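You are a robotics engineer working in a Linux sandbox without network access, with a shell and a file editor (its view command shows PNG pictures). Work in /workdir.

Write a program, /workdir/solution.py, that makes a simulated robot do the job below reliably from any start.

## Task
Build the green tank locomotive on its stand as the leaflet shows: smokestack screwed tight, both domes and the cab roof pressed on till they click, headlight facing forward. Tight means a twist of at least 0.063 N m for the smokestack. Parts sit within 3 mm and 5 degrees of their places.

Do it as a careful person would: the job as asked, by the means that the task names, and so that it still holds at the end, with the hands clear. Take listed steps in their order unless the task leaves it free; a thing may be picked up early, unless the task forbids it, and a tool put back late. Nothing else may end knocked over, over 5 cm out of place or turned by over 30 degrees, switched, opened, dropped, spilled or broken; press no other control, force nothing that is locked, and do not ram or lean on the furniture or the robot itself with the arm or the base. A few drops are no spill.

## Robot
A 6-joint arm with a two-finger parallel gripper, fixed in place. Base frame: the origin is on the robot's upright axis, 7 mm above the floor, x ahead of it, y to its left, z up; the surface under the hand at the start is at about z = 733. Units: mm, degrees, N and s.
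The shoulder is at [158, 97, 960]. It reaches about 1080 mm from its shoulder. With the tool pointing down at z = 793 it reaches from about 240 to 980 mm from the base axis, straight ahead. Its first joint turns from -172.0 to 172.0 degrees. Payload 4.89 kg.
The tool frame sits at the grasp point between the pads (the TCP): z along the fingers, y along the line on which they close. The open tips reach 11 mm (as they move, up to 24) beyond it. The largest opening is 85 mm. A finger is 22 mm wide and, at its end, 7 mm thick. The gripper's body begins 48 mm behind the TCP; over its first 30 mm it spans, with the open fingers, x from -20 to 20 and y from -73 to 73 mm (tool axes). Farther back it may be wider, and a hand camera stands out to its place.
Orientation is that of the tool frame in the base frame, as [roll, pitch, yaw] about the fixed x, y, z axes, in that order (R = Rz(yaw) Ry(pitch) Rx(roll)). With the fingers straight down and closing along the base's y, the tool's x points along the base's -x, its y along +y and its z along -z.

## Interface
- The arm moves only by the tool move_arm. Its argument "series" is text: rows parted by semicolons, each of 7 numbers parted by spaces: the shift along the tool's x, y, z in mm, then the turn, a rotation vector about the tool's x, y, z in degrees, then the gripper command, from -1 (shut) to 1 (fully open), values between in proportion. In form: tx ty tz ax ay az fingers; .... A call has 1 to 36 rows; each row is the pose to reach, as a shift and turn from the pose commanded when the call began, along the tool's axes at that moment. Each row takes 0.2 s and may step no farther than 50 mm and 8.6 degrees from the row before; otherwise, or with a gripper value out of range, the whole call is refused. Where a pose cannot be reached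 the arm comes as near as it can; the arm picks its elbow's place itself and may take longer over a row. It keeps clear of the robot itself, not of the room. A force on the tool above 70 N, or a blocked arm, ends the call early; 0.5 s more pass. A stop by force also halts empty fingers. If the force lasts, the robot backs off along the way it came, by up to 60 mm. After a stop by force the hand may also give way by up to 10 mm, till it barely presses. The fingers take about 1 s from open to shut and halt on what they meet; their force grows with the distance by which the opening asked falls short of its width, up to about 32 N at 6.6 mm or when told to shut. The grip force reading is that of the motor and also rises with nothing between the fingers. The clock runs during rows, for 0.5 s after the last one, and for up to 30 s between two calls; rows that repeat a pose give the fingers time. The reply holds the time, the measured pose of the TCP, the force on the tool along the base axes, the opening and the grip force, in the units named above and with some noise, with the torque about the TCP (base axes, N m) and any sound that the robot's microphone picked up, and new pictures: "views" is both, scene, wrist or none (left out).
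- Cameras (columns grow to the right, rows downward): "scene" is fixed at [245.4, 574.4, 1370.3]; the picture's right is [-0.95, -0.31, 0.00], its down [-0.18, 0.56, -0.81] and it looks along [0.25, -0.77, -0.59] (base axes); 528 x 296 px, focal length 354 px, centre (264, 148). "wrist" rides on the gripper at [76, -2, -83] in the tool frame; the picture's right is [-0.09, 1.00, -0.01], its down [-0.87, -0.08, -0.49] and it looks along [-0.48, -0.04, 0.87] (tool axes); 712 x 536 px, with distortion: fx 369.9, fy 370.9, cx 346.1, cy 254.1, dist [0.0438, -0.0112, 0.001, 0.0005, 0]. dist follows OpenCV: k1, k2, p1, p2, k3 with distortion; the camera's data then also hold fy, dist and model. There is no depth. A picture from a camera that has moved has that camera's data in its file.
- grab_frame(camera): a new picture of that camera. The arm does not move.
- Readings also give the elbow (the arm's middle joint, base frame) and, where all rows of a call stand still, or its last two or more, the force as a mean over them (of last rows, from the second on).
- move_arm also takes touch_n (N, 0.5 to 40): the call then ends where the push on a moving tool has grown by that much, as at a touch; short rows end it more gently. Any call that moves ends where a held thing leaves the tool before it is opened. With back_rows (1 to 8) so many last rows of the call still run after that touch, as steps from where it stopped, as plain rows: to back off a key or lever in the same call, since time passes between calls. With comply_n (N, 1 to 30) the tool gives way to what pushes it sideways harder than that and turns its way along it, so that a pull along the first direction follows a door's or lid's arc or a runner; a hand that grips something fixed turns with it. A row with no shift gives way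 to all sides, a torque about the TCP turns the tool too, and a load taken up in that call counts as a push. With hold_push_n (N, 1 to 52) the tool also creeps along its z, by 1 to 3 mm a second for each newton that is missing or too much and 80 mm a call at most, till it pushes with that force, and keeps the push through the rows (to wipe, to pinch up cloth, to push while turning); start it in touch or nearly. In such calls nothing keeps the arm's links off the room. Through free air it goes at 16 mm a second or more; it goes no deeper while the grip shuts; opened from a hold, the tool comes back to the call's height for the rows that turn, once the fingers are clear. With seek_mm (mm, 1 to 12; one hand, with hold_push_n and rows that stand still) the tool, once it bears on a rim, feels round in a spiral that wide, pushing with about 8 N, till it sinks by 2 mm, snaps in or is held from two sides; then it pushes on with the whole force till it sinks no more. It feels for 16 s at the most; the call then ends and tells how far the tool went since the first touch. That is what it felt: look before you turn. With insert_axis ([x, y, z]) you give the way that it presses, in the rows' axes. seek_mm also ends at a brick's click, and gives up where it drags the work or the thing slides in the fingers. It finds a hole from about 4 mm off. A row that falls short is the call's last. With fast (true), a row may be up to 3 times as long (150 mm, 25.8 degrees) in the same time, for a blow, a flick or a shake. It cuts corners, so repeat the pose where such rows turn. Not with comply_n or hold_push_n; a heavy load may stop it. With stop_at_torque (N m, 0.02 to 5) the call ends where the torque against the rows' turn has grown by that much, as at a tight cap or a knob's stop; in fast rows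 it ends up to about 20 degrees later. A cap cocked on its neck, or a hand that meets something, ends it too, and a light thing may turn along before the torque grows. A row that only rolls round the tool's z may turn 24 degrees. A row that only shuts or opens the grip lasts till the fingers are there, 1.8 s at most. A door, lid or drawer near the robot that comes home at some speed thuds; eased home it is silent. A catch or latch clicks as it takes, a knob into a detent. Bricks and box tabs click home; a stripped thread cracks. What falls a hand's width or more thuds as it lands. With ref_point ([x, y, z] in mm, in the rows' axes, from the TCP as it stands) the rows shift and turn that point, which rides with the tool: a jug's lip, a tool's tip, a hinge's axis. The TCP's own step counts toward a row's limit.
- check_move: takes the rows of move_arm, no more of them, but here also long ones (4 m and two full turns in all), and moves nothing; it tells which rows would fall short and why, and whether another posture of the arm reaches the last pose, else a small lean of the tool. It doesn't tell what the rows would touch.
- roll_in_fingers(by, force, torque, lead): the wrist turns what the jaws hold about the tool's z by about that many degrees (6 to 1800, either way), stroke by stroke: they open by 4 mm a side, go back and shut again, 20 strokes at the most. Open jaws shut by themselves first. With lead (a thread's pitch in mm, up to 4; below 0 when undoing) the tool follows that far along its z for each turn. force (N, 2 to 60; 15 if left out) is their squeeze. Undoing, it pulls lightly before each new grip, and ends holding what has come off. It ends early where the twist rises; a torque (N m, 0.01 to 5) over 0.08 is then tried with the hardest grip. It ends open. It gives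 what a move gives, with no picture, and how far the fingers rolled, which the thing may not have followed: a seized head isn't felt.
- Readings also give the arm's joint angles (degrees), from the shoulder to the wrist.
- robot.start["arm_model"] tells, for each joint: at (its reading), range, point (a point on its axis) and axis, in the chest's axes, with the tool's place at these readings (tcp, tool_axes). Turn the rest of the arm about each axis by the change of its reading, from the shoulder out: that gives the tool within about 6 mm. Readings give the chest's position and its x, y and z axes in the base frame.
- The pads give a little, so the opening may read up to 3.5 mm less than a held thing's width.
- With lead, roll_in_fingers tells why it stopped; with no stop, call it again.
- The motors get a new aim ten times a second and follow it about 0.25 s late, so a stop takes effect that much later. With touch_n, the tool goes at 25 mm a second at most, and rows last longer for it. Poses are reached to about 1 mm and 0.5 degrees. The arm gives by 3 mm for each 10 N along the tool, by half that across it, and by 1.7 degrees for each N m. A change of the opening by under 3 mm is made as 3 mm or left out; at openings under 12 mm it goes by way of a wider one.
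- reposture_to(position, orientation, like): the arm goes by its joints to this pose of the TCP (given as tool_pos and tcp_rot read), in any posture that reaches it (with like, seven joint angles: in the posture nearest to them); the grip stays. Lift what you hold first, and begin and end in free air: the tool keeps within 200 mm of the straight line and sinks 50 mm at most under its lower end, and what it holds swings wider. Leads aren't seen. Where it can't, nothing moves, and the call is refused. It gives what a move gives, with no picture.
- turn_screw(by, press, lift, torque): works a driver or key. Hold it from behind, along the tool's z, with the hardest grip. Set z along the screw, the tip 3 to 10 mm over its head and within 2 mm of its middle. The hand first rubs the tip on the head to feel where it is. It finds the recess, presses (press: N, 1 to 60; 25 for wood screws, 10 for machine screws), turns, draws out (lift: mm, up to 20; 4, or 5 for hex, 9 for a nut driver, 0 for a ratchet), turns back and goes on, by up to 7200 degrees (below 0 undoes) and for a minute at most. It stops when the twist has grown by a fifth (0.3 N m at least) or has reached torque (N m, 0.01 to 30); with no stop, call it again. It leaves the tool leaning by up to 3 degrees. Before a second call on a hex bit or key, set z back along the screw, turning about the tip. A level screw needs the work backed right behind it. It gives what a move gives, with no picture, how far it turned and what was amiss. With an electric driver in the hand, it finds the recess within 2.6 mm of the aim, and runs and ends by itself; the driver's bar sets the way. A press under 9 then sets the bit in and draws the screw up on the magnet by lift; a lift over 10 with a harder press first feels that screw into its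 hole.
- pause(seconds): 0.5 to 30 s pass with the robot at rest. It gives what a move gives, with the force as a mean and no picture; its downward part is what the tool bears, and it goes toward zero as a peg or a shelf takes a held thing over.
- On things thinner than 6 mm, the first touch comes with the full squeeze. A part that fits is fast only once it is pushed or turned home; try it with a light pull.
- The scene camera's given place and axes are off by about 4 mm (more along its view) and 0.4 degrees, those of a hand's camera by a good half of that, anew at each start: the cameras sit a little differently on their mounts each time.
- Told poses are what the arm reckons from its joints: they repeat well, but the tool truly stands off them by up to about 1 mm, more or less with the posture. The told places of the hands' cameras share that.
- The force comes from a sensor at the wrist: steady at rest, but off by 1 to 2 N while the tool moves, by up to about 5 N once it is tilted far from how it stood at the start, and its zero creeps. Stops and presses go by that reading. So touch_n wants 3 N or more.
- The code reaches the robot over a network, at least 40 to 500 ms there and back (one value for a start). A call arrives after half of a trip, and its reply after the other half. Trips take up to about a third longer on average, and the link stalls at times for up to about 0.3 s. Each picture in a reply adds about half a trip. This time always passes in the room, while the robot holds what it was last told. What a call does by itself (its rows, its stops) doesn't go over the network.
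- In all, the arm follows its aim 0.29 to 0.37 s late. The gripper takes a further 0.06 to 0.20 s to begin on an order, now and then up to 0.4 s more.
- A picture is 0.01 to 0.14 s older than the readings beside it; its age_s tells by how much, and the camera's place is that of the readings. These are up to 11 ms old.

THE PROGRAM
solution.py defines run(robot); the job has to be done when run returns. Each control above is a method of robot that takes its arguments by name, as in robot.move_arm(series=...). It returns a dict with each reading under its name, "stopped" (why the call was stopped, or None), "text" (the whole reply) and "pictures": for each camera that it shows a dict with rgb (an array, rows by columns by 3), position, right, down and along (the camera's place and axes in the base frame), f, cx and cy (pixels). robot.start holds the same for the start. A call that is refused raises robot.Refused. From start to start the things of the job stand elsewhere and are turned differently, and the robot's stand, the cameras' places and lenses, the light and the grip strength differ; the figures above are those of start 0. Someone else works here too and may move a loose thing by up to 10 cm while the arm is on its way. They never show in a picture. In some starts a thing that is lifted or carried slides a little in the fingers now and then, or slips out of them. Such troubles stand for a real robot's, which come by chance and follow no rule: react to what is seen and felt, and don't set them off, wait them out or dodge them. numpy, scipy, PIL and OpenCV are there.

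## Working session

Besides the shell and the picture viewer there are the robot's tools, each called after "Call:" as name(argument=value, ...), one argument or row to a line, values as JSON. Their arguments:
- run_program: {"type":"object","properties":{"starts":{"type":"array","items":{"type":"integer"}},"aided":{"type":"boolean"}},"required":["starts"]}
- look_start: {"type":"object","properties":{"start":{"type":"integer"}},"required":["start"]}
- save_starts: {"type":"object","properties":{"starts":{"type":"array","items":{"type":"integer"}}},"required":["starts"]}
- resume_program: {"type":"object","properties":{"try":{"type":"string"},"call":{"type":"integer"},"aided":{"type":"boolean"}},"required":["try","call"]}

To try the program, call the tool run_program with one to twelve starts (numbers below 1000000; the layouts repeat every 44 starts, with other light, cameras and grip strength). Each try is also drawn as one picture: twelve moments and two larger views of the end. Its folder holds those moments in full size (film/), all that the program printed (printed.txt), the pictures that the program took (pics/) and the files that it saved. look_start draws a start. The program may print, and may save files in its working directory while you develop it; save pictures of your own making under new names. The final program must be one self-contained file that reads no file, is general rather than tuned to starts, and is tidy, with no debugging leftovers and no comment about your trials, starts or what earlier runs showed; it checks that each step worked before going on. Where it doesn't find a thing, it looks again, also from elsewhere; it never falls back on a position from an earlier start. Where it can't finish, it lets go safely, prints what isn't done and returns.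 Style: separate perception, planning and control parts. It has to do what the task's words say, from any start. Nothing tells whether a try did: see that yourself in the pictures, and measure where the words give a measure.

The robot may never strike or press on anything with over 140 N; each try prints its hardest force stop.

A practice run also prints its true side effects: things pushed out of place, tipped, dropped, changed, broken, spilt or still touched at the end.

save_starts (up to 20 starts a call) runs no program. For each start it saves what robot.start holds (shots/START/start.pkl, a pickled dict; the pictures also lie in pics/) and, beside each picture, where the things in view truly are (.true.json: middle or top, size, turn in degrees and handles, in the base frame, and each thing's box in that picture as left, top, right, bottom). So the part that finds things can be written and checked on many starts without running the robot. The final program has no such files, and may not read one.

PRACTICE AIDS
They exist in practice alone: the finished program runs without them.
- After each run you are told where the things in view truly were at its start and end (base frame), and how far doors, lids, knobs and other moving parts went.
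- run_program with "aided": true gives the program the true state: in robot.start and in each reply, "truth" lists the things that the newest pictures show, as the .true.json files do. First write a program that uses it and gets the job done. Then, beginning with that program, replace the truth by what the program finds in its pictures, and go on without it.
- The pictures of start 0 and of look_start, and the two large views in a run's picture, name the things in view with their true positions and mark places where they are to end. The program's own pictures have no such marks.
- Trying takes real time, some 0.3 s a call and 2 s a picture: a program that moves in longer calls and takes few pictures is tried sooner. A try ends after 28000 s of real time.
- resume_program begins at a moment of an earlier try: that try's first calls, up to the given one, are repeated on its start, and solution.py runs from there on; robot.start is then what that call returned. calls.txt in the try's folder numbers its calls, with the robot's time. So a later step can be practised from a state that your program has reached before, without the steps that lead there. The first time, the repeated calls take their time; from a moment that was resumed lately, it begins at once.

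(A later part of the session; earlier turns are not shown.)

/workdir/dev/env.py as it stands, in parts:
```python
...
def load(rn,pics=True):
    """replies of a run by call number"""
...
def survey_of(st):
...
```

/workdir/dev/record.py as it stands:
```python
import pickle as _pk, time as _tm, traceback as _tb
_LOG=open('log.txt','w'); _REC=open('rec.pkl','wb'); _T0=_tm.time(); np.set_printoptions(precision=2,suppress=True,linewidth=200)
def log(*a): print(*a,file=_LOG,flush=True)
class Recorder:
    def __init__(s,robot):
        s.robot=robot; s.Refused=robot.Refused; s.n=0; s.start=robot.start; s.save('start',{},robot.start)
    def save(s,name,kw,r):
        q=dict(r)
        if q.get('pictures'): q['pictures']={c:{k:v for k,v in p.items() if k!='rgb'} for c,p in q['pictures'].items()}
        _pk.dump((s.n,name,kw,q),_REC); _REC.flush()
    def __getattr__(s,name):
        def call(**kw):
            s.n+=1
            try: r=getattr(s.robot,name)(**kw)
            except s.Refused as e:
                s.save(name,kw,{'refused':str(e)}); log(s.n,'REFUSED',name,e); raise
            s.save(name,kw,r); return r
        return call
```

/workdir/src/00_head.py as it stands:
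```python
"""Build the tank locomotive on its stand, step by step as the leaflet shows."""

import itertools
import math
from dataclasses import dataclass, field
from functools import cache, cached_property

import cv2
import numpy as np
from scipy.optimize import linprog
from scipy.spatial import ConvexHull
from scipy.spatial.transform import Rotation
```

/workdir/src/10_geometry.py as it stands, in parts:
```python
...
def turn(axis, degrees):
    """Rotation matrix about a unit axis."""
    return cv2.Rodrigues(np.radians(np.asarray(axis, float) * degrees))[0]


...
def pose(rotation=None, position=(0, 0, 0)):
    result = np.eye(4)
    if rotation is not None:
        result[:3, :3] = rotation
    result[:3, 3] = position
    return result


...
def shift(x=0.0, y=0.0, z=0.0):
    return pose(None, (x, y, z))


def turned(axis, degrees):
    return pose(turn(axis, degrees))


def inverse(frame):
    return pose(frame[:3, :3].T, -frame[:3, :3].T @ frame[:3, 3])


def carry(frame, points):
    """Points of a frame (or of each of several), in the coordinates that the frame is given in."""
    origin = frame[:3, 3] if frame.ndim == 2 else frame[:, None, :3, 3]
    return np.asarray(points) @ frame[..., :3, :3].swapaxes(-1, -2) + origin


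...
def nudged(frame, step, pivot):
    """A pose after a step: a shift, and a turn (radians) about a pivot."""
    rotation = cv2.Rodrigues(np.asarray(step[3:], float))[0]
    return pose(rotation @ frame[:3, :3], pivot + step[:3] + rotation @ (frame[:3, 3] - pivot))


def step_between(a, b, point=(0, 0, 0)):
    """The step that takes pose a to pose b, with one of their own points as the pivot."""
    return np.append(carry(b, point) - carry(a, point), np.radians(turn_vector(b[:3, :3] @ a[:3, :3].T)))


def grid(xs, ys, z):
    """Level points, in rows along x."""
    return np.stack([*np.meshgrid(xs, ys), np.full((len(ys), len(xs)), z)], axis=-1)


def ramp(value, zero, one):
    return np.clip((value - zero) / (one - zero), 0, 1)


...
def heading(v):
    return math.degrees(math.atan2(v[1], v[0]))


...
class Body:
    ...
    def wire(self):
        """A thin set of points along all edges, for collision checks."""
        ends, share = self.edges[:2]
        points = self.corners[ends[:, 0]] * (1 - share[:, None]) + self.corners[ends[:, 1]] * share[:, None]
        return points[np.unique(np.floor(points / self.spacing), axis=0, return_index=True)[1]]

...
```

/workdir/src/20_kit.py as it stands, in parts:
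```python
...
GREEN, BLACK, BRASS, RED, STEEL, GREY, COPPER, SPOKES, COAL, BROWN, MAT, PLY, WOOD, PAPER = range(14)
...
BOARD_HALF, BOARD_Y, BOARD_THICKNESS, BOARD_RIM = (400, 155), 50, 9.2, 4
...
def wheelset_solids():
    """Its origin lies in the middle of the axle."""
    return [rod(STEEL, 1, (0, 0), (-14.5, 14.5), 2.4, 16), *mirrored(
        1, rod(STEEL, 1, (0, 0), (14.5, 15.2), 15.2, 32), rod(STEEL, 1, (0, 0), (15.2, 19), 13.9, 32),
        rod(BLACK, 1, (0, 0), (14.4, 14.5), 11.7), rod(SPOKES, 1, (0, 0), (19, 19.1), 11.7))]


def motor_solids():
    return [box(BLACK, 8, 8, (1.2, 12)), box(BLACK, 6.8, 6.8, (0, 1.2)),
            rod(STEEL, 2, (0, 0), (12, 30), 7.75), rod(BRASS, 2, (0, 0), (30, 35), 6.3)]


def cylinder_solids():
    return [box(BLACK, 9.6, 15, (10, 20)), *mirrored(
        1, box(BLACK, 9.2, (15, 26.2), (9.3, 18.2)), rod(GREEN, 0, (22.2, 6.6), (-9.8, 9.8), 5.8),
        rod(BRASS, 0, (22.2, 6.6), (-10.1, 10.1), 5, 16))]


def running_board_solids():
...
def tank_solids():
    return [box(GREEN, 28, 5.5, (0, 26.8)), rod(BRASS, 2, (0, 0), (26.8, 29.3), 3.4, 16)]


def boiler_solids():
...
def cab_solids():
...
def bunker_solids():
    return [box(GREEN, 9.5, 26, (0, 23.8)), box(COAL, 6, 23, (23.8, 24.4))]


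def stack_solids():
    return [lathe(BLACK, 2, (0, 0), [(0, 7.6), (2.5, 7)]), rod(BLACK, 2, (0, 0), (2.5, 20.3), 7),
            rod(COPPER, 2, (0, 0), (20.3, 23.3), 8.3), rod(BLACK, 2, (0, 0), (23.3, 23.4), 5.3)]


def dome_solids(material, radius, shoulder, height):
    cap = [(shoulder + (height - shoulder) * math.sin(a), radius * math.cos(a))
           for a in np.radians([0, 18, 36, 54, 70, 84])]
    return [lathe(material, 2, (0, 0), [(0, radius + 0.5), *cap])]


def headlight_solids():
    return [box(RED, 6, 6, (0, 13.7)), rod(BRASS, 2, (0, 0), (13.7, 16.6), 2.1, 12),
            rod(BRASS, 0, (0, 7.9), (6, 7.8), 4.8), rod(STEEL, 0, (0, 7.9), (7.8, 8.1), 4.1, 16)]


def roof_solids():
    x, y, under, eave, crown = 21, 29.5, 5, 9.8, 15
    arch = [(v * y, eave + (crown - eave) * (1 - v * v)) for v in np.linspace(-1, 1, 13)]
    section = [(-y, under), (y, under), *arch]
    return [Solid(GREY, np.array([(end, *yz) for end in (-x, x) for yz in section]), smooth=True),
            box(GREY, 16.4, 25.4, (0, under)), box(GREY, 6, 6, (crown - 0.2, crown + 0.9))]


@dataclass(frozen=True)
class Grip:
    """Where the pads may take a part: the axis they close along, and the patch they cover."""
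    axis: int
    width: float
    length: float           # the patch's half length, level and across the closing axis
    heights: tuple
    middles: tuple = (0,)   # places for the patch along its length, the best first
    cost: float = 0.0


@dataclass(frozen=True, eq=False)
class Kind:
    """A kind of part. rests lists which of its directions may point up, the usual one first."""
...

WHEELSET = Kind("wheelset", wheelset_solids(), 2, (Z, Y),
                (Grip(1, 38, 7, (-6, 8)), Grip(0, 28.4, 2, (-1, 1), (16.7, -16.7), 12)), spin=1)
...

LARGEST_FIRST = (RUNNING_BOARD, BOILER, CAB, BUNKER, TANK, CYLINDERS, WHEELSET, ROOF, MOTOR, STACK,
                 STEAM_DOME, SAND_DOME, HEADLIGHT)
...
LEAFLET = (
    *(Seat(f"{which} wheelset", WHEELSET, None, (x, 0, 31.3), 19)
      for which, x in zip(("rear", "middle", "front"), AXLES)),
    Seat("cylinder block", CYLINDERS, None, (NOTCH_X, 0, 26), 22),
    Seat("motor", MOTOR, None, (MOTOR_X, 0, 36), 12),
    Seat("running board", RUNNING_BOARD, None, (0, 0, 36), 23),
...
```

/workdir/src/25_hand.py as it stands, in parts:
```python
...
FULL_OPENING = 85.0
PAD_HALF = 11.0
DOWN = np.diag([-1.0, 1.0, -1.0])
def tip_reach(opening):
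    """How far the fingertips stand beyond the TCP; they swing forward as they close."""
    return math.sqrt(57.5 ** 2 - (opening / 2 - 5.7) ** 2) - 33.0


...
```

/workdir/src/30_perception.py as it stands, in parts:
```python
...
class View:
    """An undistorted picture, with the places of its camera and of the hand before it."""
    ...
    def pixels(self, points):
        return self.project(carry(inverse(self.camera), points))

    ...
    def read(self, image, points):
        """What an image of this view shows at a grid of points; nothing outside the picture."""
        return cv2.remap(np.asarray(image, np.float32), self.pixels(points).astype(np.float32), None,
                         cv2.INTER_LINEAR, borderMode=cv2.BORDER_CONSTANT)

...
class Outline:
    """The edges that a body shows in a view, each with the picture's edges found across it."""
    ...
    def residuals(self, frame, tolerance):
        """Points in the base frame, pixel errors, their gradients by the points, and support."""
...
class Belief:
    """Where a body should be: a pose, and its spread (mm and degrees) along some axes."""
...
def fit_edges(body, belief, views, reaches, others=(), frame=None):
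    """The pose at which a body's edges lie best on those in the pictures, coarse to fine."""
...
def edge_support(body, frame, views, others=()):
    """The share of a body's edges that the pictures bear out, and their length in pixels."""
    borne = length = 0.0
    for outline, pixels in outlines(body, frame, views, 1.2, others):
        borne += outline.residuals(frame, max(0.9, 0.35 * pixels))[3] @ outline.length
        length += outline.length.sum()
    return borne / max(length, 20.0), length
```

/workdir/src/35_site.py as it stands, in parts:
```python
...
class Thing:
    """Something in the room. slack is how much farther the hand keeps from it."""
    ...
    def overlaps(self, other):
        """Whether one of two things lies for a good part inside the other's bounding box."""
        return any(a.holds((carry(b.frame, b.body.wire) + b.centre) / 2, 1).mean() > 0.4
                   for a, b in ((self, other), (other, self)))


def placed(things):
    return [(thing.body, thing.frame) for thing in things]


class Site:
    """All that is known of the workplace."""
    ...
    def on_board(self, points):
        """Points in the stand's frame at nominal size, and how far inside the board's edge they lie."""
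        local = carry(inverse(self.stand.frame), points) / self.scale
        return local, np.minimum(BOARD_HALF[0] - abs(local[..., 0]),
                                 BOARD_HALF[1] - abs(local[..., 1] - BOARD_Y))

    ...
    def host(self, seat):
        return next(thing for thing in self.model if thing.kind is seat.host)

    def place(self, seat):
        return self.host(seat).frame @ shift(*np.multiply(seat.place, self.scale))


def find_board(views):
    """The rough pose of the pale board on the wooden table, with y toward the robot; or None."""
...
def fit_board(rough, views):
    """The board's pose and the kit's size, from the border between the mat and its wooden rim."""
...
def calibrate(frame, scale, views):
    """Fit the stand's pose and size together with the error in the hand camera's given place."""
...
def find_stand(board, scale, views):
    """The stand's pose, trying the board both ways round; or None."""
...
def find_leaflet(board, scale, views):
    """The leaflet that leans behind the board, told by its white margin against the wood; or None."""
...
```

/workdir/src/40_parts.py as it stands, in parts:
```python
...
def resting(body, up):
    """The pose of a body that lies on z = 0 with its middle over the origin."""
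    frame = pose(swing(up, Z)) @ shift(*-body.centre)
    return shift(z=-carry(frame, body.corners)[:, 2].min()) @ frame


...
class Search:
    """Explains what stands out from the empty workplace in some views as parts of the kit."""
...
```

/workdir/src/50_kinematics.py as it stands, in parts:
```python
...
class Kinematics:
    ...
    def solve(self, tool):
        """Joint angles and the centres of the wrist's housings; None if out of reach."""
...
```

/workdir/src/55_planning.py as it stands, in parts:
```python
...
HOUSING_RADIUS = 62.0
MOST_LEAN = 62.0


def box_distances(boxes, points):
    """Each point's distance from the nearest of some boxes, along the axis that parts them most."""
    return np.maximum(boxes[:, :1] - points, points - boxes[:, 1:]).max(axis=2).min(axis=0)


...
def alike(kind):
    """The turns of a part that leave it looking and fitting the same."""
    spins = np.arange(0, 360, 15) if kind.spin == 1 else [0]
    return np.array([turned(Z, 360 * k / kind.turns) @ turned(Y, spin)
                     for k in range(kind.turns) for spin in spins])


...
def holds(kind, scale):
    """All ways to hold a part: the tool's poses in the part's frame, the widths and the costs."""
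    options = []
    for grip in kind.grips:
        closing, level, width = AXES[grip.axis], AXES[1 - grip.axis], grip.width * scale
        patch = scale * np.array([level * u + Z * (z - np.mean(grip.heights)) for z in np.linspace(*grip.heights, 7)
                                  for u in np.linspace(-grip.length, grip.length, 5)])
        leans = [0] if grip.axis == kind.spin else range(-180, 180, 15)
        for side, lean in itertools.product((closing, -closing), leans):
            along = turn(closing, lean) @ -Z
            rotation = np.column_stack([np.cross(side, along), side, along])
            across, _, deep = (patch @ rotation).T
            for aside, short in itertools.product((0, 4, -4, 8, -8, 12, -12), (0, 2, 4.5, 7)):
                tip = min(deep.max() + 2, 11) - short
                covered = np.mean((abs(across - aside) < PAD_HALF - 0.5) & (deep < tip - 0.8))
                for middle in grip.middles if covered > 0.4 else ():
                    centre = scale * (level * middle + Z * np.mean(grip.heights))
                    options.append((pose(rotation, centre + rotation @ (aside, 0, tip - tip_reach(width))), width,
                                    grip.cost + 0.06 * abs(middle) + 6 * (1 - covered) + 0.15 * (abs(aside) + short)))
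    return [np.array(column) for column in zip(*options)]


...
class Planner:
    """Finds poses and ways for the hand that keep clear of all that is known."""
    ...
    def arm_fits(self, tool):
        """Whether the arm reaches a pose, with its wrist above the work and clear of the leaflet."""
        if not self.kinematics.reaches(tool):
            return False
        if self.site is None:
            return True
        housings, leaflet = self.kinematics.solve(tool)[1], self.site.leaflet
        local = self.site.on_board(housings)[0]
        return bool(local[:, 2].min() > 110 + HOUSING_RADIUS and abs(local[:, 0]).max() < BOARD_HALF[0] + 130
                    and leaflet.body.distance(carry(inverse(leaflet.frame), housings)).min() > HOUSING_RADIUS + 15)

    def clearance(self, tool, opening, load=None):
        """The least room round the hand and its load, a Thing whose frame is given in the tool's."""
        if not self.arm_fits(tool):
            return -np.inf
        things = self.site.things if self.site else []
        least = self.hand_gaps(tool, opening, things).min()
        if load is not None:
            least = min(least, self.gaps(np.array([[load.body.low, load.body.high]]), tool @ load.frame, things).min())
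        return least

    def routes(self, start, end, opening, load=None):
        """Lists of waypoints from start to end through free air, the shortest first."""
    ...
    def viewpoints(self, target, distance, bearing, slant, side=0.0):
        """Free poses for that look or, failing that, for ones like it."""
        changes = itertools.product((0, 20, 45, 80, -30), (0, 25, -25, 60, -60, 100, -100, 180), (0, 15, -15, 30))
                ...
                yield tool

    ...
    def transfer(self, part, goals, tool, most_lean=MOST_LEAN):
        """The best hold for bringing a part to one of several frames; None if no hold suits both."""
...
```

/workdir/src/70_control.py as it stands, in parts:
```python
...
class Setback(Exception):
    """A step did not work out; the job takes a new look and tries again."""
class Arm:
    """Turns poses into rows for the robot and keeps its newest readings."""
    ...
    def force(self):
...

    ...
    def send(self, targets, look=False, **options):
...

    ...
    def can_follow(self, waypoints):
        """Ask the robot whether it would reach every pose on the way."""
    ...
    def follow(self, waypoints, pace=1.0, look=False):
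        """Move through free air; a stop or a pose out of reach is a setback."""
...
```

```bash
cd /workdir && cat >> src/70_control.py <<'EOF'

    def rest(self, rows=1, look=False):
        return self.send([self.tool] * rows, look)

    def grip(self, opening, look=False):
        self.opening = opening
        return self.rest(3, look)

    def settle(self, target, distance=0.35, angle=0.3):
        """Come to a pose exactly. The arm ignores small steps, so each try takes a run-up in all axes."""
        for _ in range(4):
            error = step_between(self.tool, target)
            if np.linalg.norm(error[:2]) < distance and np.degrees(np.linalg.norm(error[3:])) < angle:
                return
            run_up = nudged(target, np.append((2.6, 2.6, 2.6), np.radians((1.3, 1.3, 1.3))), target[:3, 3])
            if self.send([run_up] * 3 + [target] * 3)["stopped"]:
                raise Setback("the hand touched something")
            distance, angle = 1.2 * distance, 1.2 * angle

    def slide(self, travel, step, touch, look=False):
        """Move straight, step mm a row, until the push has grown by touch N. Tells whether it did."""
        start, count = self.tool, int(np.clip(np.linalg.norm(travel) // step, 1, self.ROWS - 1))
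        rows = [shift(*(travel * min(1, k / count))) @ start for k in range(1, count + 2)]
        return bool(self.send(rows, look, touch_n=touch)["stopped"])
EOF
cat > src/80_job.py <<'EOF'
# ======================================================================================
# The job
# ======================================================================================

HOVER = 42.0
SQUEEZE = 8.0


class Job:
    def __init__(self, robot):
        self.robot = robot
        self.planner = Planner(robot.start)
        self.arm = Arm(robot, self.planner.kinematics)
        self.correction = np.eye(4)
        self.site = self.load = self.bearing = None

    def view(self):
        return View(self.arm.reading, correction=self.correction)

    def go(self, tools):
        """Move to the first of some poses that a free way leads to, and look from there."""
        for tool in itertools.islice(tools, 6):
            ways = self.planner.routes(self.arm.tool, tool, max(self.arm.width, self.arm.opening), self.load)
            for way in itertools.islice(ways, 3):
                if self.arm.can_follow(way):
                    self.arm.follow(way, pace=1.0 if self.load is None else 0.6, look=True)
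                    return self.view()
        raise Setback("no free way")

    def look_at(self, point, distance, swerve=0.0, slant=5.0):
        return self.go(self.planner.viewpoints(point, distance, self.bearing + swerve, slant))

    def explore(self):
        board = find_board([View(self.robot.start, camera) for camera in ("scene", "wrist")])
        self.bearing = heading(-board[:3, 1])
        survey = [self.look_at(carry(board, (x * way, y, 0)), 310)
                  for y, way in ((95, 1), (-75, -1)) for x in (330, 110, -110, -330)]
        board, scale = fit_board(board, survey)
        stand, leaflet = find_stand(board, scale, survey), find_leaflet(board, scale, survey)
        self.planner.site, self.planner.floor = Site(stand, scale, leaflet), stand[2, 3] + 55
        close = [self.look_at(carry(stand, (x, 0, 35)), *look) for x, *look in (
            (0, 170, 90, 43), (50, 140, 0, 48), (0, 200, 0, 0), (-50, 140, 0, 48), (0, 170, -90, 43), (0, 190, 180, 10))]
        stand, scale, self.correction, support = calibrate(stand, scale, close + survey)
        for view in survey:
            view.camera = view.told @ self.correction
        self.planner.site = self.site = Site(stand, scale, leaflet)
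        self.site.loose = Search(self.site, survey).run(LARGEST_FIRST, self.site.board.centre, (470, 290))
        self.planner.floor = self.site.table

    def locate(self, kind):
        site = self.site
        known = max((thing for thing in site.loose if thing.kind is kind), key=lambda thing: thing.merit)
        self.arm.opening = FULL_OPENING
        distance = 150 + 0.6 * known.body.radius
        views = [self.look_at(known.centre, distance, swerve, slant) for swerve, slant in ((35, 30), (-35, 10))]
        found = Search(site, views).run(LARGEST_FIRST, known.centre, (30, 30))
        part = min((thing for thing in found if thing.kind is kind), default=None,
                   key=lambda thing: np.linalg.norm(thing.centre - known.centre))
        site.loose.remove(known)
        if part is None:
            views = [self.look_at(known.centre, 310, swerve, slant) for swerve, slant in ((-30, 10), (30, 15))]
            found = Search(site, views).run(LARGEST_FIRST, known.centre, (150, 150))
            site.loose += [new for new in found if not any(new.overlaps(old) for old in site.loose)]
            raise Setback("it has been moved")
        site.loose.append(part)
        return part, views

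    def take(self, part, views, plan):
        arm, site = self.arm, self.site
        arm.opening = plan.take.opening
        view = self.go([plan.take.tool @ shift(z=-HOVER)])
        others = placed(thing for thing in site.model + site.loose if thing is not part)
        frame = fit_edges(part.body, Belief(plan.take.part, (1.5, 1.5, 0.3, 0.7, 0.7, 2)), [view], (2, 1.2, 0.8), others)
        support = edge_support(part.body, frame, [view], others)[0]
        log('  hover', part.merit, step_between(plan.take.part, frame) * (1, 1, 1, 57, 57, 57), support); shot(view, part.body, frame, 'hover')
        if support < 0.4:
            raise Setback("it has been moved")
        hold = inverse(plan.take.part) @ plan.take.tool
        tool = frame @ hold
        arm.settle(tool @ shift(z=-HOVER), 0.8, 0.5)
        arm.slide(tool[:3, 3] - 9 * tool[:3, 2] - arm.tool[:3, 3], 4, 6) or arm.slide(tool[:3, 3] - arm.tool[:3, 3], 2, 6)
        log('  down', arm.reading['stopped'], step_between(tool, arm.tool) * (1, 1, 1, 57, 57, 57), arm.force)
        arm.grip(plan.width - SQUEEZE, look=True)
        log('  grip', plan.width, arm.width, arm.reading['finger_force'], arm.force)
        step = step_between(inverse(hold), inverse(arm.tool) @ frame) * (1, 0, 1, 0, 1, 0)
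        self.load = Thing(part.body, nudged(inverse(hold), step, inverse(hold)[:3, 3]), part.kind)
        site.loose.remove(part)
        self.measure_load(self.view(), (0.7, 0.4, 0.4, 1, 1.5, 1.5))
        arm.slide(20 * Z, 4, 15)

    def measure_load(self, view, spread):
        before = self.load.frame
        belief = Belief(view.tool @ self.load.frame, spread, view.tool[:3, :3])
        frame = fit_edges(self.load.body, belief, [view], (2 * max(spread[:3]), 1.2, 0.8, 0.6))
        self.load.frame = inverse(view.tool) @ frame
        log('  load', step_between(before, self.load.frame) * (1, 1, 1, 57, 57, 57), edge_support(self.load.body, frame, [view])); shot(view, self.load.body, frame, 'load')

    def bring(self, goal, height, host=None):
        arm = self.arm
        view = self.go([shift(z=height) @ goal @ inverse(self.load.frame)])
        self.measure_load(view, (0.4, 0.2, 1.5, 1, 3, 1))
        if host is not None:
            others = placed(thing for thing in self.site.model if thing is not host) + [(self.load.body, view.tool @ self.load.frame)]
            frame = fit_edges(host.body, Belief(host.frame, (0.4, 0.4, 0.15, 0.1, 0.1, 0.2)), [view], (1.5, 1, 0.8), others)
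            log('  host', step_between(host.frame, frame) * (1, 1, 1, 57, 57, 57), edge_support(host.body, frame, [view], others)); shot(view, host.body, frame, 'host', others)
            goal = frame @ inverse(host.frame) @ goal
        tool = goal @ inverse(self.load.frame)
        arm.settle(shift(z=height) @ tool)
        log('  settled', step_between(tool, arm.tool) * (1, 1, 1, 57, 57, 57))
        arm.slide(Z * (tool[2, 3] - 3 - arm.tool[2, 3]), 1.3, 5, look=True)
        log('  lowered', arm.reading['stopped'], step_between(tool, arm.tool) * (1, 1, 1, 57, 57, 57), arm.force, arm.reading['ft_torque'])
        shot(self.view(), self.load.body, goal, 'in')
        return arm.tool[2, 3] - tool[2, 3]

    def let_go(self, opening):
        arm = self.arm
        arm.grip(opening)
        self.load = None
        arm.slide(-HOVER * arm.tool[:3, 2], 5, 15, look=True)
        return self.view()

    def build(self, seat):
        site, arm, planner = self.site, self.arm, self.planner
        while True:
            part, views = self.locate(seat.kind)
            for view in views: shot(view, part.body, part.frame, 'locate')
            plan = planner.transfer(part, site.place(seat) @ alike(seat.kind), arm.tool, 2 if seat.fastening else 25)
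            if plan:
                break
            plan = planner.transfer(part, planner.free_places(part), arm.tool)
            if not plan:
                raise Setback("no hold")
            log(' regrasp', plan.width, plan.take.cost, plan.leave.cost)
            self.take(part, views, plan)
            self.bring(plan.leave.part, 12)
            self.let_go(plan.leave.opening)
            site.loose.append(Thing(part.body, plan.leave.part, part.kind, part.slack, 1.0))
        log(' plan', plan.width, plan.take.cost, plan.leave.cost, plan.take.opening, plan.leave.opening, (inverse(plan.take.part) @ plan.take.tool)[:3, 2:].T.ravel())
        self.take(part, views, plan)
        self.bring(plan.leave.part, seat.depth + 7, site.host(seat))
        if seat.fastening == "thread":
            self.screw(seat)
        view = self.let_go(plan.leave.opening)
        frame = fit_edges(part.body, Belief(plan.leave.part, (1, 1, 1, 2, 2, 2)), [view], (2, 1.2, 0.8), placed(site.model))
        log('  placed', step_between(plan.leave.part, frame) * (1, 1, 1, 57, 57, 57), edge_support(part.body, frame, [view], placed(site.model))); shot(view, part.body, frame, 'placed', placed(site.model))
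        site.built[seat] = Thing(part.body, site.place(seat), part.kind)
        if seat.fastening == "click":
            self.press(seat)

    def screw(self, seat):
        self.arm.reading = self.robot.roll_in_fingers(by=900, force=20, torque=0.075, lead=1.0)
        log(self.arm.reading['text'])

    def press(self, seat):
        arm, part = self.arm, self.site.built[seat]
        arm.grip(0)
        top = carry(part.frame, Z * part.body.high[2])
        tool = pose(arm.tool[:3, :3], top + Z * tip_reach(0))
        arm.follow([shift(z=6) @ tool])
        arm.slide(-10 * Z, 1.3, 4)
        log('  touch', step_between(tool, arm.tool)[:3], arm.force)
        for k in range(9):
            arm.slide(-2 * Z, 1, 30)
            log('  press', step_between(tool, arm.tool)[:3], arm.force, [l for l in arm.reading['text'].splitlines() if 'click' in l or 'sound' in l])
            if 'click' in arm.reading['text'] or arm.force[2] > 52:
                break
        arm.slide(45 * Z, 5, 30, look=True)
        shot(self.view(), part.body, part.frame, 'pressed')

    def run(self):
        self.explore()
        for seat in LEAFLET:
            for attempt in range(3):
                log(seat.name, 'call', self.robot.n, self.arm.reading['time_s'])
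                try:
                    self.build(seat)
                    break
                except Setback as setback:
                    log('SETBACK', setback)
                    if self.load:
                        return
            else:
                return


def run(robot):
    Job(robot).run()
EOF
cat >> src/55_planning.py <<'EOF'

    def free_places(self, part, ups=(Z,)):
        """Poses for a part on open stretches of the board, at several headings."""
        site = self.site
        spots = carry(site.stand.frame, grid(np.arange(-330, 331, 15), np.arange(-45, 170, 15), 0).reshape(-1, 3) * site.scale)
        crowd = np.vstack([carry(thing.frame, thing.body.wire[::3]) for thing in site.things if thing is not part])
        room = cKDTree(crowd[:, :2]).query(spots[:, :2])[0] - part.body.radius
        worth = np.minimum(room, 45) - 0.03 * np.linalg.norm(spots - part.centre, axis=1)
        places = []
        for _ in range(4):
            spot = spots[worth.argmax()]
            worth[np.linalg.norm(spots - spot, axis=1) < 60] = -np.inf
            places += [shift(*spot) @ turned(Z, angle) @ resting(part.body, up) for angle in range(0, 360, 30) for up in ups]
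        return np.array(places)
EOF
sed -i 's/from scipy.spatial import ConvexHull/from scipy.spatial import ConvexHull, cKDTree/' src/00_head.py
cat >> dev/record.py <<'EOF'
_SHOTS=[]
def log(*a): print(*[round(float(v),2) if isinstance(v,(float,np.floating)) else np.array(v) if isinstance(v,tuple) else v for v in a],file=_LOG,flush=True)
def shot(view,body,frame,tag,others=(),n=200):
    im=(255*(view.rgb[:,:,::-1]/255)**0.75).astype(np.uint8)
    p=view.pixels(carry(frame,body.corners)); p=np.clip(p,0,view.size); c=(p.min(0)+p.max(0))/2; z=n/((p.max(0)-p.min(0)).max()*1.2+40)
    A=np.array([[z,0,n/2-c[0]*z],[0,z,n/2-c[1]*z]]); im=np.ascontiguousarray(cv2.warpAffine(im,A,(n,n),flags=cv2.INTER_AREA))
    o=Outline(view,body,frame,3,others)
    if len(o.points):
        for p,w in list(zip(o.pixels@A[:,:2].T+A[:,2],o.residuals(frame,1)[3]))[::2]: cv2.circle(im,tuple((p*8).astype(int)),4,(255,255,0) if w>0.25 else (0,0,255),-1,cv2.LINE_AA,3)
    cv2.putText(im,f'{_ROBOT.n} {tag}',(2,12),0,0.45,(255,0,255),1); _SHOTS.append(im)
def _sheets():
    for k in range(0,len(_SHOTS),48):
        L=_SHOTS[k:k+48]; L=L+[L[0]*0]*(-len(L)%8); cv2.imwrite(f'sheet{k//48}.jpg',np.vstack([np.hstack(L[i:i+8]) for i in range(0,len(L),8)]))
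_run=run
def run(robot):
    global _ROBOT
    _ROBOT=Recorder(robot)
    try: _run(_ROBOT)
    except Exception: log(_tb.format_exc()); print(_tb.format_exc()[-600:])
    finally: _sheets(); log('END',_ROBOT.n,_tm.time()-_T0)
EOF
cd dev && cat > t9.py <<'EOF'
from env import *
for st in (0,):
    site,V,W,T=survey_of(st); site.loose=Search(site,V).run(LARGEST_FIRST,site.board.centre,(470,290))
    R=load(f'009_start{st}'); pl=Planner(R[0]); pl.site=site; pl.floor=site.table; tool=V[0].tool
    for seat in LEAFLET:
        part=next(t for t in site.loose if t.kind is seat.kind)
        for k in range(3):
            t0=time.time(); plan=pl.transfer(part,site.place(seat)@alike(seat.kind),tool,2 if seat.fastening else 25); direct=bool(plan)
            if not plan: plan=pl.transfer(part,pl.free_places(part),tool)
            if not plan: print(seat.name,'NONE',time.time()-t0); break
            print(seat.name,direct,np.array([time.time()-t0,plan.width,plan.take.cost,plan.leave.cost,plan.take.opening,plan.leave.opening]),(inverse(plan.take.part)@plan.take.tool)[:3,2:].T.ravel())
            if direct: break
            part.frame=plan.leave.part
        site.loose.remove(part); site.built[seat]=Thing(part.body,site.place(seat),part.kind)
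EOF
python t9.py
```

```text
rear wheelset True [ 0.08 37.1   0.15  0.37 53.1  53.1 ] [ 0.   -0.   -1.    0.    0.   15.19]
middle wheelset True [ 0.1  37.1   0.98  0.49 53.1  53.1 ] [-0.    0.   -1.    0.    0.   15.19]
front wheelset True [ 0.05 37.1   0.49  0.12 53.1  53.1 ] [-0.    0.   -1.    0.    0.   15.19]
cylinder block True [ 0.17 55.65  2.17  0.48 71.65 71.65] [ 0.   -0.   -1.    0.    0.   22.96]
motor True [ 0.08 15.23  0.23  0.38 31.23 31.23] [-0.    0.   -1.    0.   -0.   39.06]
running board True [ 0.14 56.62  0.33  1.07 72.62 72.62] [ 0.   -0.   -1.    0.    0.   25.68]
left side tank True [ 0.45 10.74  0.12  0.43 26.74 26.74] [ -0.    -0.    -1.   -15.62   0.    36.17]
right side tank True [ 0.37 10.74  0.11  0.25 26.74 26.74] [-0.    0.   -1.   15.62  0.   36.17]
boiler True [ 0.77 32.8   0.86  1.37 48.8  48.8 ] [ 0.    0.   -1.   14.64  0.   35.16]
cab True [ 0.1  54.67  0.57  0.35 70.67 70.67] [ 0.    0.   -1.    0.    0.   44.63]
coal bunker True [ 0.25 50.76  0.44  0.78 66.76 66.76] [ 0.    0.   -1.    4.    0.   30.74]
smokestack NONE 2.637120485305786
sand dome True [ 0.68 15.62  0.6   0.68 31.62 31.62] [-0.    0.   -1.   -0.    0.   26.37]
steam dome True [ 0.65 18.55  1.06  0.43 34.55 34.55] [ 0.    0.   -1.    0.   -0.   26.78]
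headlight True [ 0.09 11.71  0.43  0.93 27.71 27.71] [ 0.   -0.   -1.    4.   -0.   27.38]
cab roof True [ 0.28 41.    0.59  2.34 57.   57.  ] [-0.    0.   -1.   -0.    0.   25.44]
```

```bash
cd /workdir && python - <<'EOF'
p='src/55_planning.py'; s=open(p).read()
old=s[s.index("        housings, leaflet = self.kinematics"):s.index("    def clearance(")]
new='''        housings, leaflet = self.kinematics.solve(tool)[1], self.site.leaflet
        local = self.site.on_board(housings)[0]
        return bool(box_distances(WORK_BOXES, local).min() > HOUSING_RADIUS
                    and abs(local[:, 0]).max() < BOARD_HALF[0] + 130
                    and leaflet.body.distance(carry(inverse(leaflet.frame), housings)).min() > HOUSING_RADIUS + 15)

'''
s=s.replace(old,new)
s=s.replace("MOST_LEAN = 62.0\n","MOST_LEAN = 62.0\nWORK_BOXES = np.array([[(-900, -900, -900), (900, 900, 65)], [(-120, -40, 0), (120, 40, 125)]])\n")
s=s.replace("leans = [0] if grip.axis == kind.spin else range(-180, 180, 15)","leans = [0] if grip.axis == kind.spin else np.add.outer((0, 90, 180, 270), (0, 15, 30, 36, 54, 60, 75)).flat")
open(p,'w').write(s)
EOF
cd dev && sed -i 's/for st in (0,):/for st in map(int,sys.argv[1:]):/; s/            print(seat.name,direct/            if not direct or k or plan.take.cost>3 or plan.leave.cost>3: print(st,seat.name,direct/' t9.py && (python t9.py 12 2 6 1 16 > ../tmp/a.txt 2>&1 & python t9.py 0 19 22 4 5 > ../tmp/b.txt 2>&1; wait); cat ../tmp/a.txt ../tmp/b.txt
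```

```text
cylinder block NONE 0.0681302547454834
12 smokestack False [ 0.71 15.22  4.67  5.06 31.22 31.22] [-0.81 -0.   -0.59 19.66  0.   25.04]
12 smokestack True [ 0.08 15.22  0.02  0.18 31.22 31.22] [ 0.    0.   -1.    0.    0.   32.93]
2 smokestack False [ 2.86 15.98  5.23  5.36 31.98 31.98] [-0.87  0.   -0.5  20.97 -0.   28.58]
2 smokestack True [ 0.07 15.98  0.03  0.16 31.98 31.98] [ 0.    0.   -1.    0.    0.   33.44]
6 smokestack False [ 1.83 14.93  4.07  6.45 30.93 30.93] [  0.87  -0.    -0.5  -20.97   0.    22.89]
6 smokestack True [ 0.13 14.93  0.02  0.38 30.93 30.93] [ 0.    0.   -1.    0.    0.   32.74]
6 headlight True [ 0.36 11.2   5.16  2.01 27.2  27.2 ] [ 0.26 -0.   -0.97  1.99  0.   31.9 ]
smokestack NONE 4.015489339828491
16 smokestack False [ 0.53 15.04  4.95  5.18 31.04 31.04] [  0.81   0.    -0.59 -19.69   0.    24.87]
16 smokestack True [ 0.13 15.04  0.08  0.23 31.04 31.04] [ 0.    0.   -1.    0.    0.   32.81]
smokestack NONE 4.702933073043823
left side tank NONE 0.12541699409484863
19 smokestack False [ 1.3  14.86  9.98  2.47 22.86 30.86] [  0.5   -0.    -0.87 -15.99   0.    35.02]
19 smokestack True [ 0.12 14.86  0.06  0.39 30.86 30.86] [ 0.    0.   -1.    0.    0.   32.69]
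left side tank NONE 0.11113524436950684
22 coal bunker False [13.16 17.91  1.72  0.05 33.91 33.91] [  0.     0.    -1.     0.   -11.31  31.83]
22 coal bunker True [ 0.18 49.01  0.28  0.21 65.01 65.01] [ 0.    0.   -1.    4.    0.   30.65]
22 smokestack False [ 1.2  15.08  3.45  4.9  31.08 31.08] [  0.87   0.    -0.5  -18.95   0.    26.49]
22 smokestack True [ 0.08 15.08  0.04  0.18 31.08 31.08] [ 0.    0.   -1.    0.    0.   32.84]
smokestack NONE 7.589204549789429
5 smokestack False [ 1.65 14.82  4.56  5.85 30.82 30.82] [  0.81   0.    -0.59 -19.73  -0.    24.67]
5 smokestack True [ 0.12 14.82  0.02  0.37 30.82 30.82] [ 0.    0.   -1.    0.    0.   32.66]
sand dome NONE 19.698044538497925
```

```bash
cd /workdir && python - <<'EOF'
p='src/55_planning.py'; s=open(p).read()
s=s.replace("for side, lean in itertools.product((closing, -closing), leans):","for side, lean in itertools.product((closing, -closing) if kind.turns == 1 else (closing,), leans):")
old=s[s.index("    def free_places("):]
new='''    def free_spots(self, part):
        """A few points in the most open stretches of the board."""
        site = self.site
        spots = grid(np.arange(-330, 331, 15), np.arange(-45, 170, 15), 0).reshape(-1, 3)
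        spots = carry(site.stand.frame, spots * site.scale)
        crowd = np.vstack([carry(thing.frame, thing.body.wire) for thing in site.things if thing is not part])
        room = cKDTree(crowd[:, :2]).query(spots[:, :2])[0] - part.body.radius
        reach = np.linalg.norm((spots - self.kinematics.origin)[:, :2], axis=1)
        worth = np.minimum(room, 45) - 0.03 * np.linalg.norm(spots - part.centre, axis=1) - 0.06 * abs(reach - 540)
        for _ in range(5):
            spot = spots[worth.argmax()]
            worth[np.linalg.norm(spots - spot, axis=1) < 60] = -np.inf
            yield spot

    def can_right(self, body, frame):
        """Whether the hand has room to come, leaning, from the top of a part that lies on its side."""
        tool = pose(turn(Z, heading(-frame[:3, 2])) @ turn(Z, 180) @ DOWN @ turn(Y, 57), carry(frame, body.centre))
        return self.clearance(tool @ shift(z=-45), 40) > 3

    def regrasp(self, part, tool):
        """A transfer to an open spot: upright if that can be done, else so that it can be righted there."""
        def places(ups):
            return [shift(*spot) @ turned(Z, angle) @ resting(part.body, up)
                    for spot in self.free_spots(part) for angle in range(0, 360, 30) for up in ups]

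        plan = self.transfer(part, np.array(places([Z])), tool)
        if plan is None:
            sides = [place for place in places([up for up in part.kind.rests if not up[2]])
                     if self.can_right(part.body, place)]
            plan = sides and self.transfer(part, np.concatenate([side @ alike(part.kind)[::max(1, part.kind.turns // 4)]
                                                                 for side in sides]), tool)
        return plan or None
'''
s=s.replace(old,new)
open(p,'w').write(s)
p='src/80_job.py'; s=open(p).read()
s=s.replace("planner.transfer(part, planner.free_places(part), arm.tool)","planner.regrasp(part, arm.tool)"); open(p,'w').write(s)
EOF
cd dev && cat > t9.py <<'EOF'
from env import *
for st in map(int,sys.argv[1:]):
    site,V,W,T=survey_of(st); fn=f'/workdir/tmp/loose{st}.pkl'; K={k.name:k for k in LARGEST_FIRST}
    if not os.path.exists(fn): pickle.dump([(t.kind.name,t.frame,t.merit) for t in Search(site,V).run(LARGEST_FIRST,site.board.centre,(470,290))],open(fn,'wb'))
    site.loose=[Thing(site.bodies[K[n]],f,K[n],1.5,m) for n,f,m in pickle.load(open(fn,'rb'))]
    R=load(f'009_start{st}'); pl=Planner(R[0]); pl.site=site; pl.floor=site.table; tool=V[0].tool
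    for seat in LEAFLET:
        part=next(t for t in site.loose if t.kind is seat.kind)
        for k in range(4):
            t0=time.time(); plan=pl.transfer(part,site.place(seat)@alike(seat.kind),tool,2 if seat.fastening=='thread' else 25); direct=bool(plan)
            if not plan: plan=pl.regrasp(part,tool)
            if not plan:
                w=carry(part.frame,part.body.wire); print(st,seat.name,'NONE',round(time.time()-t0,1),site.on_board(part.centre)[0],part.frame[2,:3],[(t.kind.name if t.kind else 'fixed',round(float(d))) for t in site.things if t is not part for d in [t.body.distance(carry(inverse(t.frame),w)).min()] if d<40],np.linalg.norm((part.centre-pl.kinematics.origin)[:2])); break
            if not direct or plan.take.cost>3 or plan.leave.cost>3: print(st,seat.name,direct,np.array([time.time()-t0,plan.width,plan.take.cost,plan.leave.cost,plan.take.opening,plan.leave.opening]),(inverse(plan.take.part)@plan.take.tool)[:3,2:].T.ravel(),plan.leave.part[2,:3])
            if direct: break
            part.frame=plan.leave.part
        site.loose.remove(part); site.built[seat]=Thing(part.body,site.place(seat),part.kind)
EOF
(python t9.py 12 2 6 1 16 > ../tmp/a.txt 2>&1 & python t9.py 0 19 22 4 5 > ../tmp/b.txt 2>&1; wait); cat ../tmp/a.txt ../tmp/b.txt
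```

```text
12 cylinder block False [ 0.37 54.23  0.69  0.07 70.23 70.23] [  1.    -0.     0.   -15.25   0.     6.18] [-1. -0.  0.]
12 cylinder block False [ 2.55 54.23  0.27  0.05 70.23 70.23] [  1.    -0.     0.   -15.25   0.     6.18] [-1. -0.  0.]
12 cylinder block False [ 2.69 54.23  0.27  0.05 70.23 70.23] [  1.    -0.     0.   -15.25   0.     6.18] [-1. -0.  0.]
12 cylinder block False [ 3.78 54.23  0.28  0.05 70.23 70.23] [  1.    -0.     0.   -15.25   0.     6.18] [-1. -0.  0.]
12 smokestack False [ 0.72 15.22  4.67  5.09 31.22 31.22] [-0.81 -0.   -0.59 19.66  0.   25.04] [0. 0. 1.]
2 smokestack False [ 1.5  15.98  5.23  5.16 31.98 31.98] [-0.87  0.   -0.5  20.97 -0.   28.58] [0. 0. 1.]
6 smokestack False [ 1.11 14.93  4.07  6.45 30.93 30.93] [-0.87  0.   -0.5  20.97  0.   22.89] [0. 0. 1.]
6 headlight True [ 0.37 11.2   5.16  2.01 27.2  27.2 ] [ 0.26 -0.   -0.97  1.99  0.   31.9 ] [-0. -0.  1.]
1 smokestack NONE 8.6 [144.8  -28.78   7.67] [ 1.   -0.    0.02] [('fixed', 0), ('fixed', 13), ('running board', 28)] 760.6113719062116
16 smokestack False [ 0.33 15.04  4.95  5.17 31.04 31.04] [-0.81 -0.   -0.59 19.69  0.   24.87] [0. 0. 1.]
0 smokestack False [ 2.55 15.62  1.24  0.05 31.62 31.62] [-1.   -0.   -0.   22.46  0.   16.11] [1. 0. 0.]
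0 smokestack False [ 0.64 15.62  4.13  5.   31.62 31.62] [-0.81 -0.   -0.59 19.59  0.   25.39] [0. 0. 1.]
19 left side tank False [ 0.2  52.03  1.07  0.3  68.03 68.03] [  0.     1.    -0.     0.   -18.65  16.72] [ 0. -1.  0.]
19 left side tank False [ 0.27 52.03  0.39  0.21 68.03 68.03] [ -0.     1.    -0.     0.   -18.65  16.72] [ 0. -1.  0.]
19 left side tank False [ 0.27 52.03  0.39  0.21 68.03 68.03] [ -0.     1.    -0.     0.   -18.65  16.72] [ 0. -1.  0.]
19 left side tank False [ 0.27 52.03  0.39  0.21 68.03 68.03] [ -0.     1.    -0.     0.   -18.65  16.72] [ 0. -1.  0.]
19 smokestack False [ 0.68 14.86  9.98  2.46 22.86 30.86] [  0.5   -0.    -0.87 -15.99   0.    35.02] [0. 0. 1.]
22 left side tank NONE 3.1 [229.13 218.68   4.69] [ 0.02 -0.44 -0.9 ] [('fixed', 2)] 596.6929627293451
22 coal bunker False [ 8.22 17.91  1.72  0.05 33.91 33.91] [-0.   -0.   -1.    0.   11.31 31.83] [0. 0. 1.]
22 smokestack False [ 0.8  15.08  3.45  4.91 31.08 31.08] [-0.87 -0.   -0.5  18.95  0.   26.49] [0. 0. 1.]
4 smokestack False [ 4.04 14.87  0.36  0.12 30.87 30.87] [  1.     0.     0.   -22.47  -0.    15.33] [-1. -0.  0.]
4 smokestack False [ 1.37 14.87  4.98  5.5  30.87 30.87] [-0.81 -0.   -0.59 19.72  0.   24.72] [0. 0. 1.]
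5 smokestack False [ 0.91 14.82  4.56  5.73 30.82 30.82] [-0.81 -0.   -0.59 19.73  0.   24.67] [0. 0. 1.]
5 sand dome NONE 17.4 [  11.75 -115.99   -1.06] [-0.01  0.03  1.  ] [('fixed', 2), ('fixed', 21)] 629.3257049016361
```

```bash
cd /workdir && python - <<'EOF'
p='src/20_kit.py'; s=open(p).read()
old=s[s.index("@dataclass(frozen=True)\nclass Grip"):s.index("@dataclass(frozen=True, eq=False)\nclass Kind")]
new='''@dataclass(frozen=True)
class Grip:
    """Where the pads may take a part: the axis they close along, and the box that lies between them."""
    axis: int
    centre: tuple
    half: tuple
    cost: float = 0.0


'''
s=s.replace(old,new)
old=s[s.index('WHEELSET = Kind('):s.index("LARGEST_FIRST =")]
new='''WHEELSET = Kind("wheelset", wheelset_solids(), 2, (Z, Y), spin=1, grips=(
    Grip(1, (0, 0, 1), (7, 19, 7)), *(Grip(0, (0, y, 0), (14.6, 2, 0), 10) for y in (16.7, -16.7))))
MOTOR = Kind("motor", motor_solids(), 4, (Z, X, -Z), (
    Grip(1, (0, 0, 23.5), (0, 7.8, 6.5)), Grip(1, (0, 0, 8), (6, 8, 4), 4), Grip(2, (0, 0, 17.5), (4, 4, 17.5), 4)))
CYLINDERS = Kind("cylinder block", cylinder_solids(), 2, (Z, X, -Z), (
    Grip(1, (0, 0, 6.6), (8, 28.5, 0)), *(Grip(0, (0, y, 15), (9.6, 8, 4), 4 + abs(y) / 6) for y in (0, 15, -15))))
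RUNNING_BOARD = Kind("running board", running_board_solids(), 1, (Z, -Z, Y, -Y), tuple(
    Grip(1, (x, 0, 12), (9, 29, 4), 0.06 * abs(x)) for x in (0, 15, -15, 30, -30, 45, -45)))
TANK = Kind("side tank", tank_solids(), 2, (Z, Y, -Z, X), (
    *(Grip(1, (x, 0, 20), (9, 5.5, 6), 0.1 * abs(x)) for x in (0, 8, -8, 16, -16)),
    Grip(0, (0, 0, 18), (28, 5, 7), 1), *(Grip(2, (x, 0, 13.4), (9, 4, 13.4), 5) for x in (17, -17))))
BOILER = Kind("boiler", boiler_solids(), 1, (Z, Y, -Y), tuple(
    Grip(1, (x, 0, 20), (9, 16.8, 0), 0.06 * abs(x)) for x in (0, 8, 15, 20, 26, -12, 38)))
CAB = Kind("cab", cab_solids(), 2, (Z, X, Y, -Z), (
    Grip(1, (0, 0, 35.5), (9, 28, 8.5)), Grip(0, (0, 0, 35.5), (19, 9, 8.5), 3),
    Grip(1, (0, 0, 13), (9, 28, 9), 6), Grip(0, (0, 0, 13), (19, 9, 9), 6)))
BUNKER = Kind("coal bunker", bunker_solids(), 2, (Z, X, -Z, Y), (
    Grip(1, (0, 0, 17.5), (7, 26, 5.5)), Grip(1, (0, 0, 7), (7, 26, 5.5), 4), Grip(2, (0, 0, 13), (7, 9, 13), 6),
    *(Grip(0, (0, y, 16.5), (9.5, 9, 6.5), 3 + abs(y) / 12) for y in (0, 12, -12))))
STACK = Kind("smokestack", stack_solids(), 24, (X, Z, -Z), spin=2, grips=(
    Grip(1, (0, 0, 16.5), (0, 8, 5.5)), Grip(1, (0, 0, 7), (0, 7.3, 5.5), 3), Grip(2, (0, 0, 11.6), (4, 4, 11.6), 4)))
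SAND_DOME = Kind("sand dome", dome_solids(GREEN, 7.8, 9, 15.2), 24, (Z, X, -Z), spin=2, grips=(
    Grip(1, (0, 0, 6.5), (0, 8, 2.5)),))
STEAM_DOME = Kind("steam dome", dome_solids(BRASS, 9.4, 12.4, 19.3), 24, (Z, X, -Z), spin=2, grips=(
    Grip(1, (0, 0, 8.2), (0, 9.5, 3.8)),))
HEADLIGHT = Kind("headlight", headlight_solids(), 1, (Z, Y, -Y, X, -X, -Z), (
    Grip(1, (0, 0, 9), (5, 6, 4)), Grip(0, (1, 0, 8), (7, 3, 3), 6)))
ROOF = Kind("cab roof", roof_solids(), 2, (Z, -Z), (Grip(0, (0, 0, 9), (21, 9, 4)), Grip(1, (0, 0, 7), (9, 29.5, 2), 2)))

'''
s=s.replace(old,new); open(p,'w').write(s)
p='src/55_planning.py'; s=open(p).read()
old=s[s.index("    for grip in kind.grips:"):s.index("    return [np.array(column) for column in zip(*options)]")]
new='''    for grip in kind.grips:
        closing, width = AXES[grip.axis], 2 * grip.half[grip.axis] * scale
        patch = scale * np.array(list(itertools.product(np.linspace(-1, 1, 7), repeat=3))) * grip.half
        leans = [0] if grip.axis == kind.spin else np.add.outer((0, 90, 180, 270), (0, 15, 30, 36, 54, 60, 75)).flat
        for side, lean in itertools.product((closing, -closing)[:1 + (kind.turns == 1 or grip.axis == 2)], leans):
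            along = turn(closing, lean) @ (X if grip.axis == 2 else -Z)
            rotation = np.column_stack([np.cross(side, along), side, along])
            across, _, deep = (patch @ rotation).T
            for aside, short in itertools.product((0, 4, -4, 7, -7, 10, -10), (0, 1.5, 3, 5, 7, 9)):
                tip = min(deep.max() + 3.5, 12) - short
                covered = np.mean(ramp(PAD_HALF - abs(across - aside), 0, 2.5) * ramp(tip - deep, 0.3, 2.8))
                if covered > 0.27:
                    centre = scale * np.array(grip.centre) + rotation @ (aside, 0, tip - tip_reach(width))
                    options.append((pose(rotation, centre), width,
                                    grip.cost + 6 * (1 - covered) + 0.15 * (abs(aside) + short)))
'''
s=s.replace(old,new); open(p,'w').write(s)
EOF
cd dev; (python t9.py 12 1 > ../tmp/a.txt 2>&1 & python t9.py 19 5 > ../tmp/b.txt 2>&1; wait); cat ../tmp/a.txt ../tmp/b.txt
```

```text
12 cylinder block False [ 0.74 54.23  0.78  0.15 70.23 70.23] [  1.    -0.     0.   -14.25  -0.     6.28] [-1. -0.  0.]
12 cylinder block False [ 5.57 54.23  0.35  0.13 70.23 70.23] [  1.    -0.     0.   -14.25   0.     6.28] [-1. -0.  0.]
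12 cylinder block False [ 5.95 54.23  0.35  0.13 70.23 70.23] [  1.    -0.     0.   -14.25   0.     6.28] [-1. -0.  0.]
12 cylinder block False [ 8.79 54.23  0.36  0.13 70.23 70.23] [  1.    -0.     0.   -14.25   0.     6.28] [-1. -0.  0.]
12 smokestack False [ 1.   15.22  3.59  6.3  31.22 31.22] [-0.87 -0.   -0.5  20.49 -0.   22.91] [0. 0. 1.]
1 smokestack False [ 7.78 22.95  3.53  0.91 30.95 38.95] [  1.    -0.    -0.   -18.25   0.    11.47] [-1. -0.  0.]
1 smokestack False [ 0.53 15.83  5.41  5.18 31.83 31.83] [-0.81 -0.   -0.59 19.15  0.   25.29] [0. 0. 1.]
19 left side tank False [ 0.71 52.03  1.43  0.67 68.03 68.03] [  0.     1.    -0.     0.   -17.65  16.72] [ 0. -1.  0.]
19 left side tank False [ 0.38 52.03  4.51  5.99 68.03 68.03] [ -0.     0.81  -0.59   0.   -19.25  22.06] [0. 0. 1.]
19 smokestack False [ 3.01 21.55  1.35  0.61 37.55 37.55] [  1.    -0.    -0.   -18.56   0.    10.78] [-1. -0.  0.]
19 smokestack False [ 1.3  14.86  6.66  4.34 30.86 30.86] [  0.5   -0.    -0.87 -15.09   0.    27.46] [0. 0. 1.]
5 smokestack False [ 1.63 14.82  6.59  4.34 30.82 30.82] [  0.5    0.    -0.87 -15.09  -0.    27.42] [0. 0. 1.]
5 sand dome True [ 7.7  14.82  4.07  0.45 30.82 30.82] [-0.    0.   -1.   10.    0.   27.68] [ 0. -0.  1.]
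```

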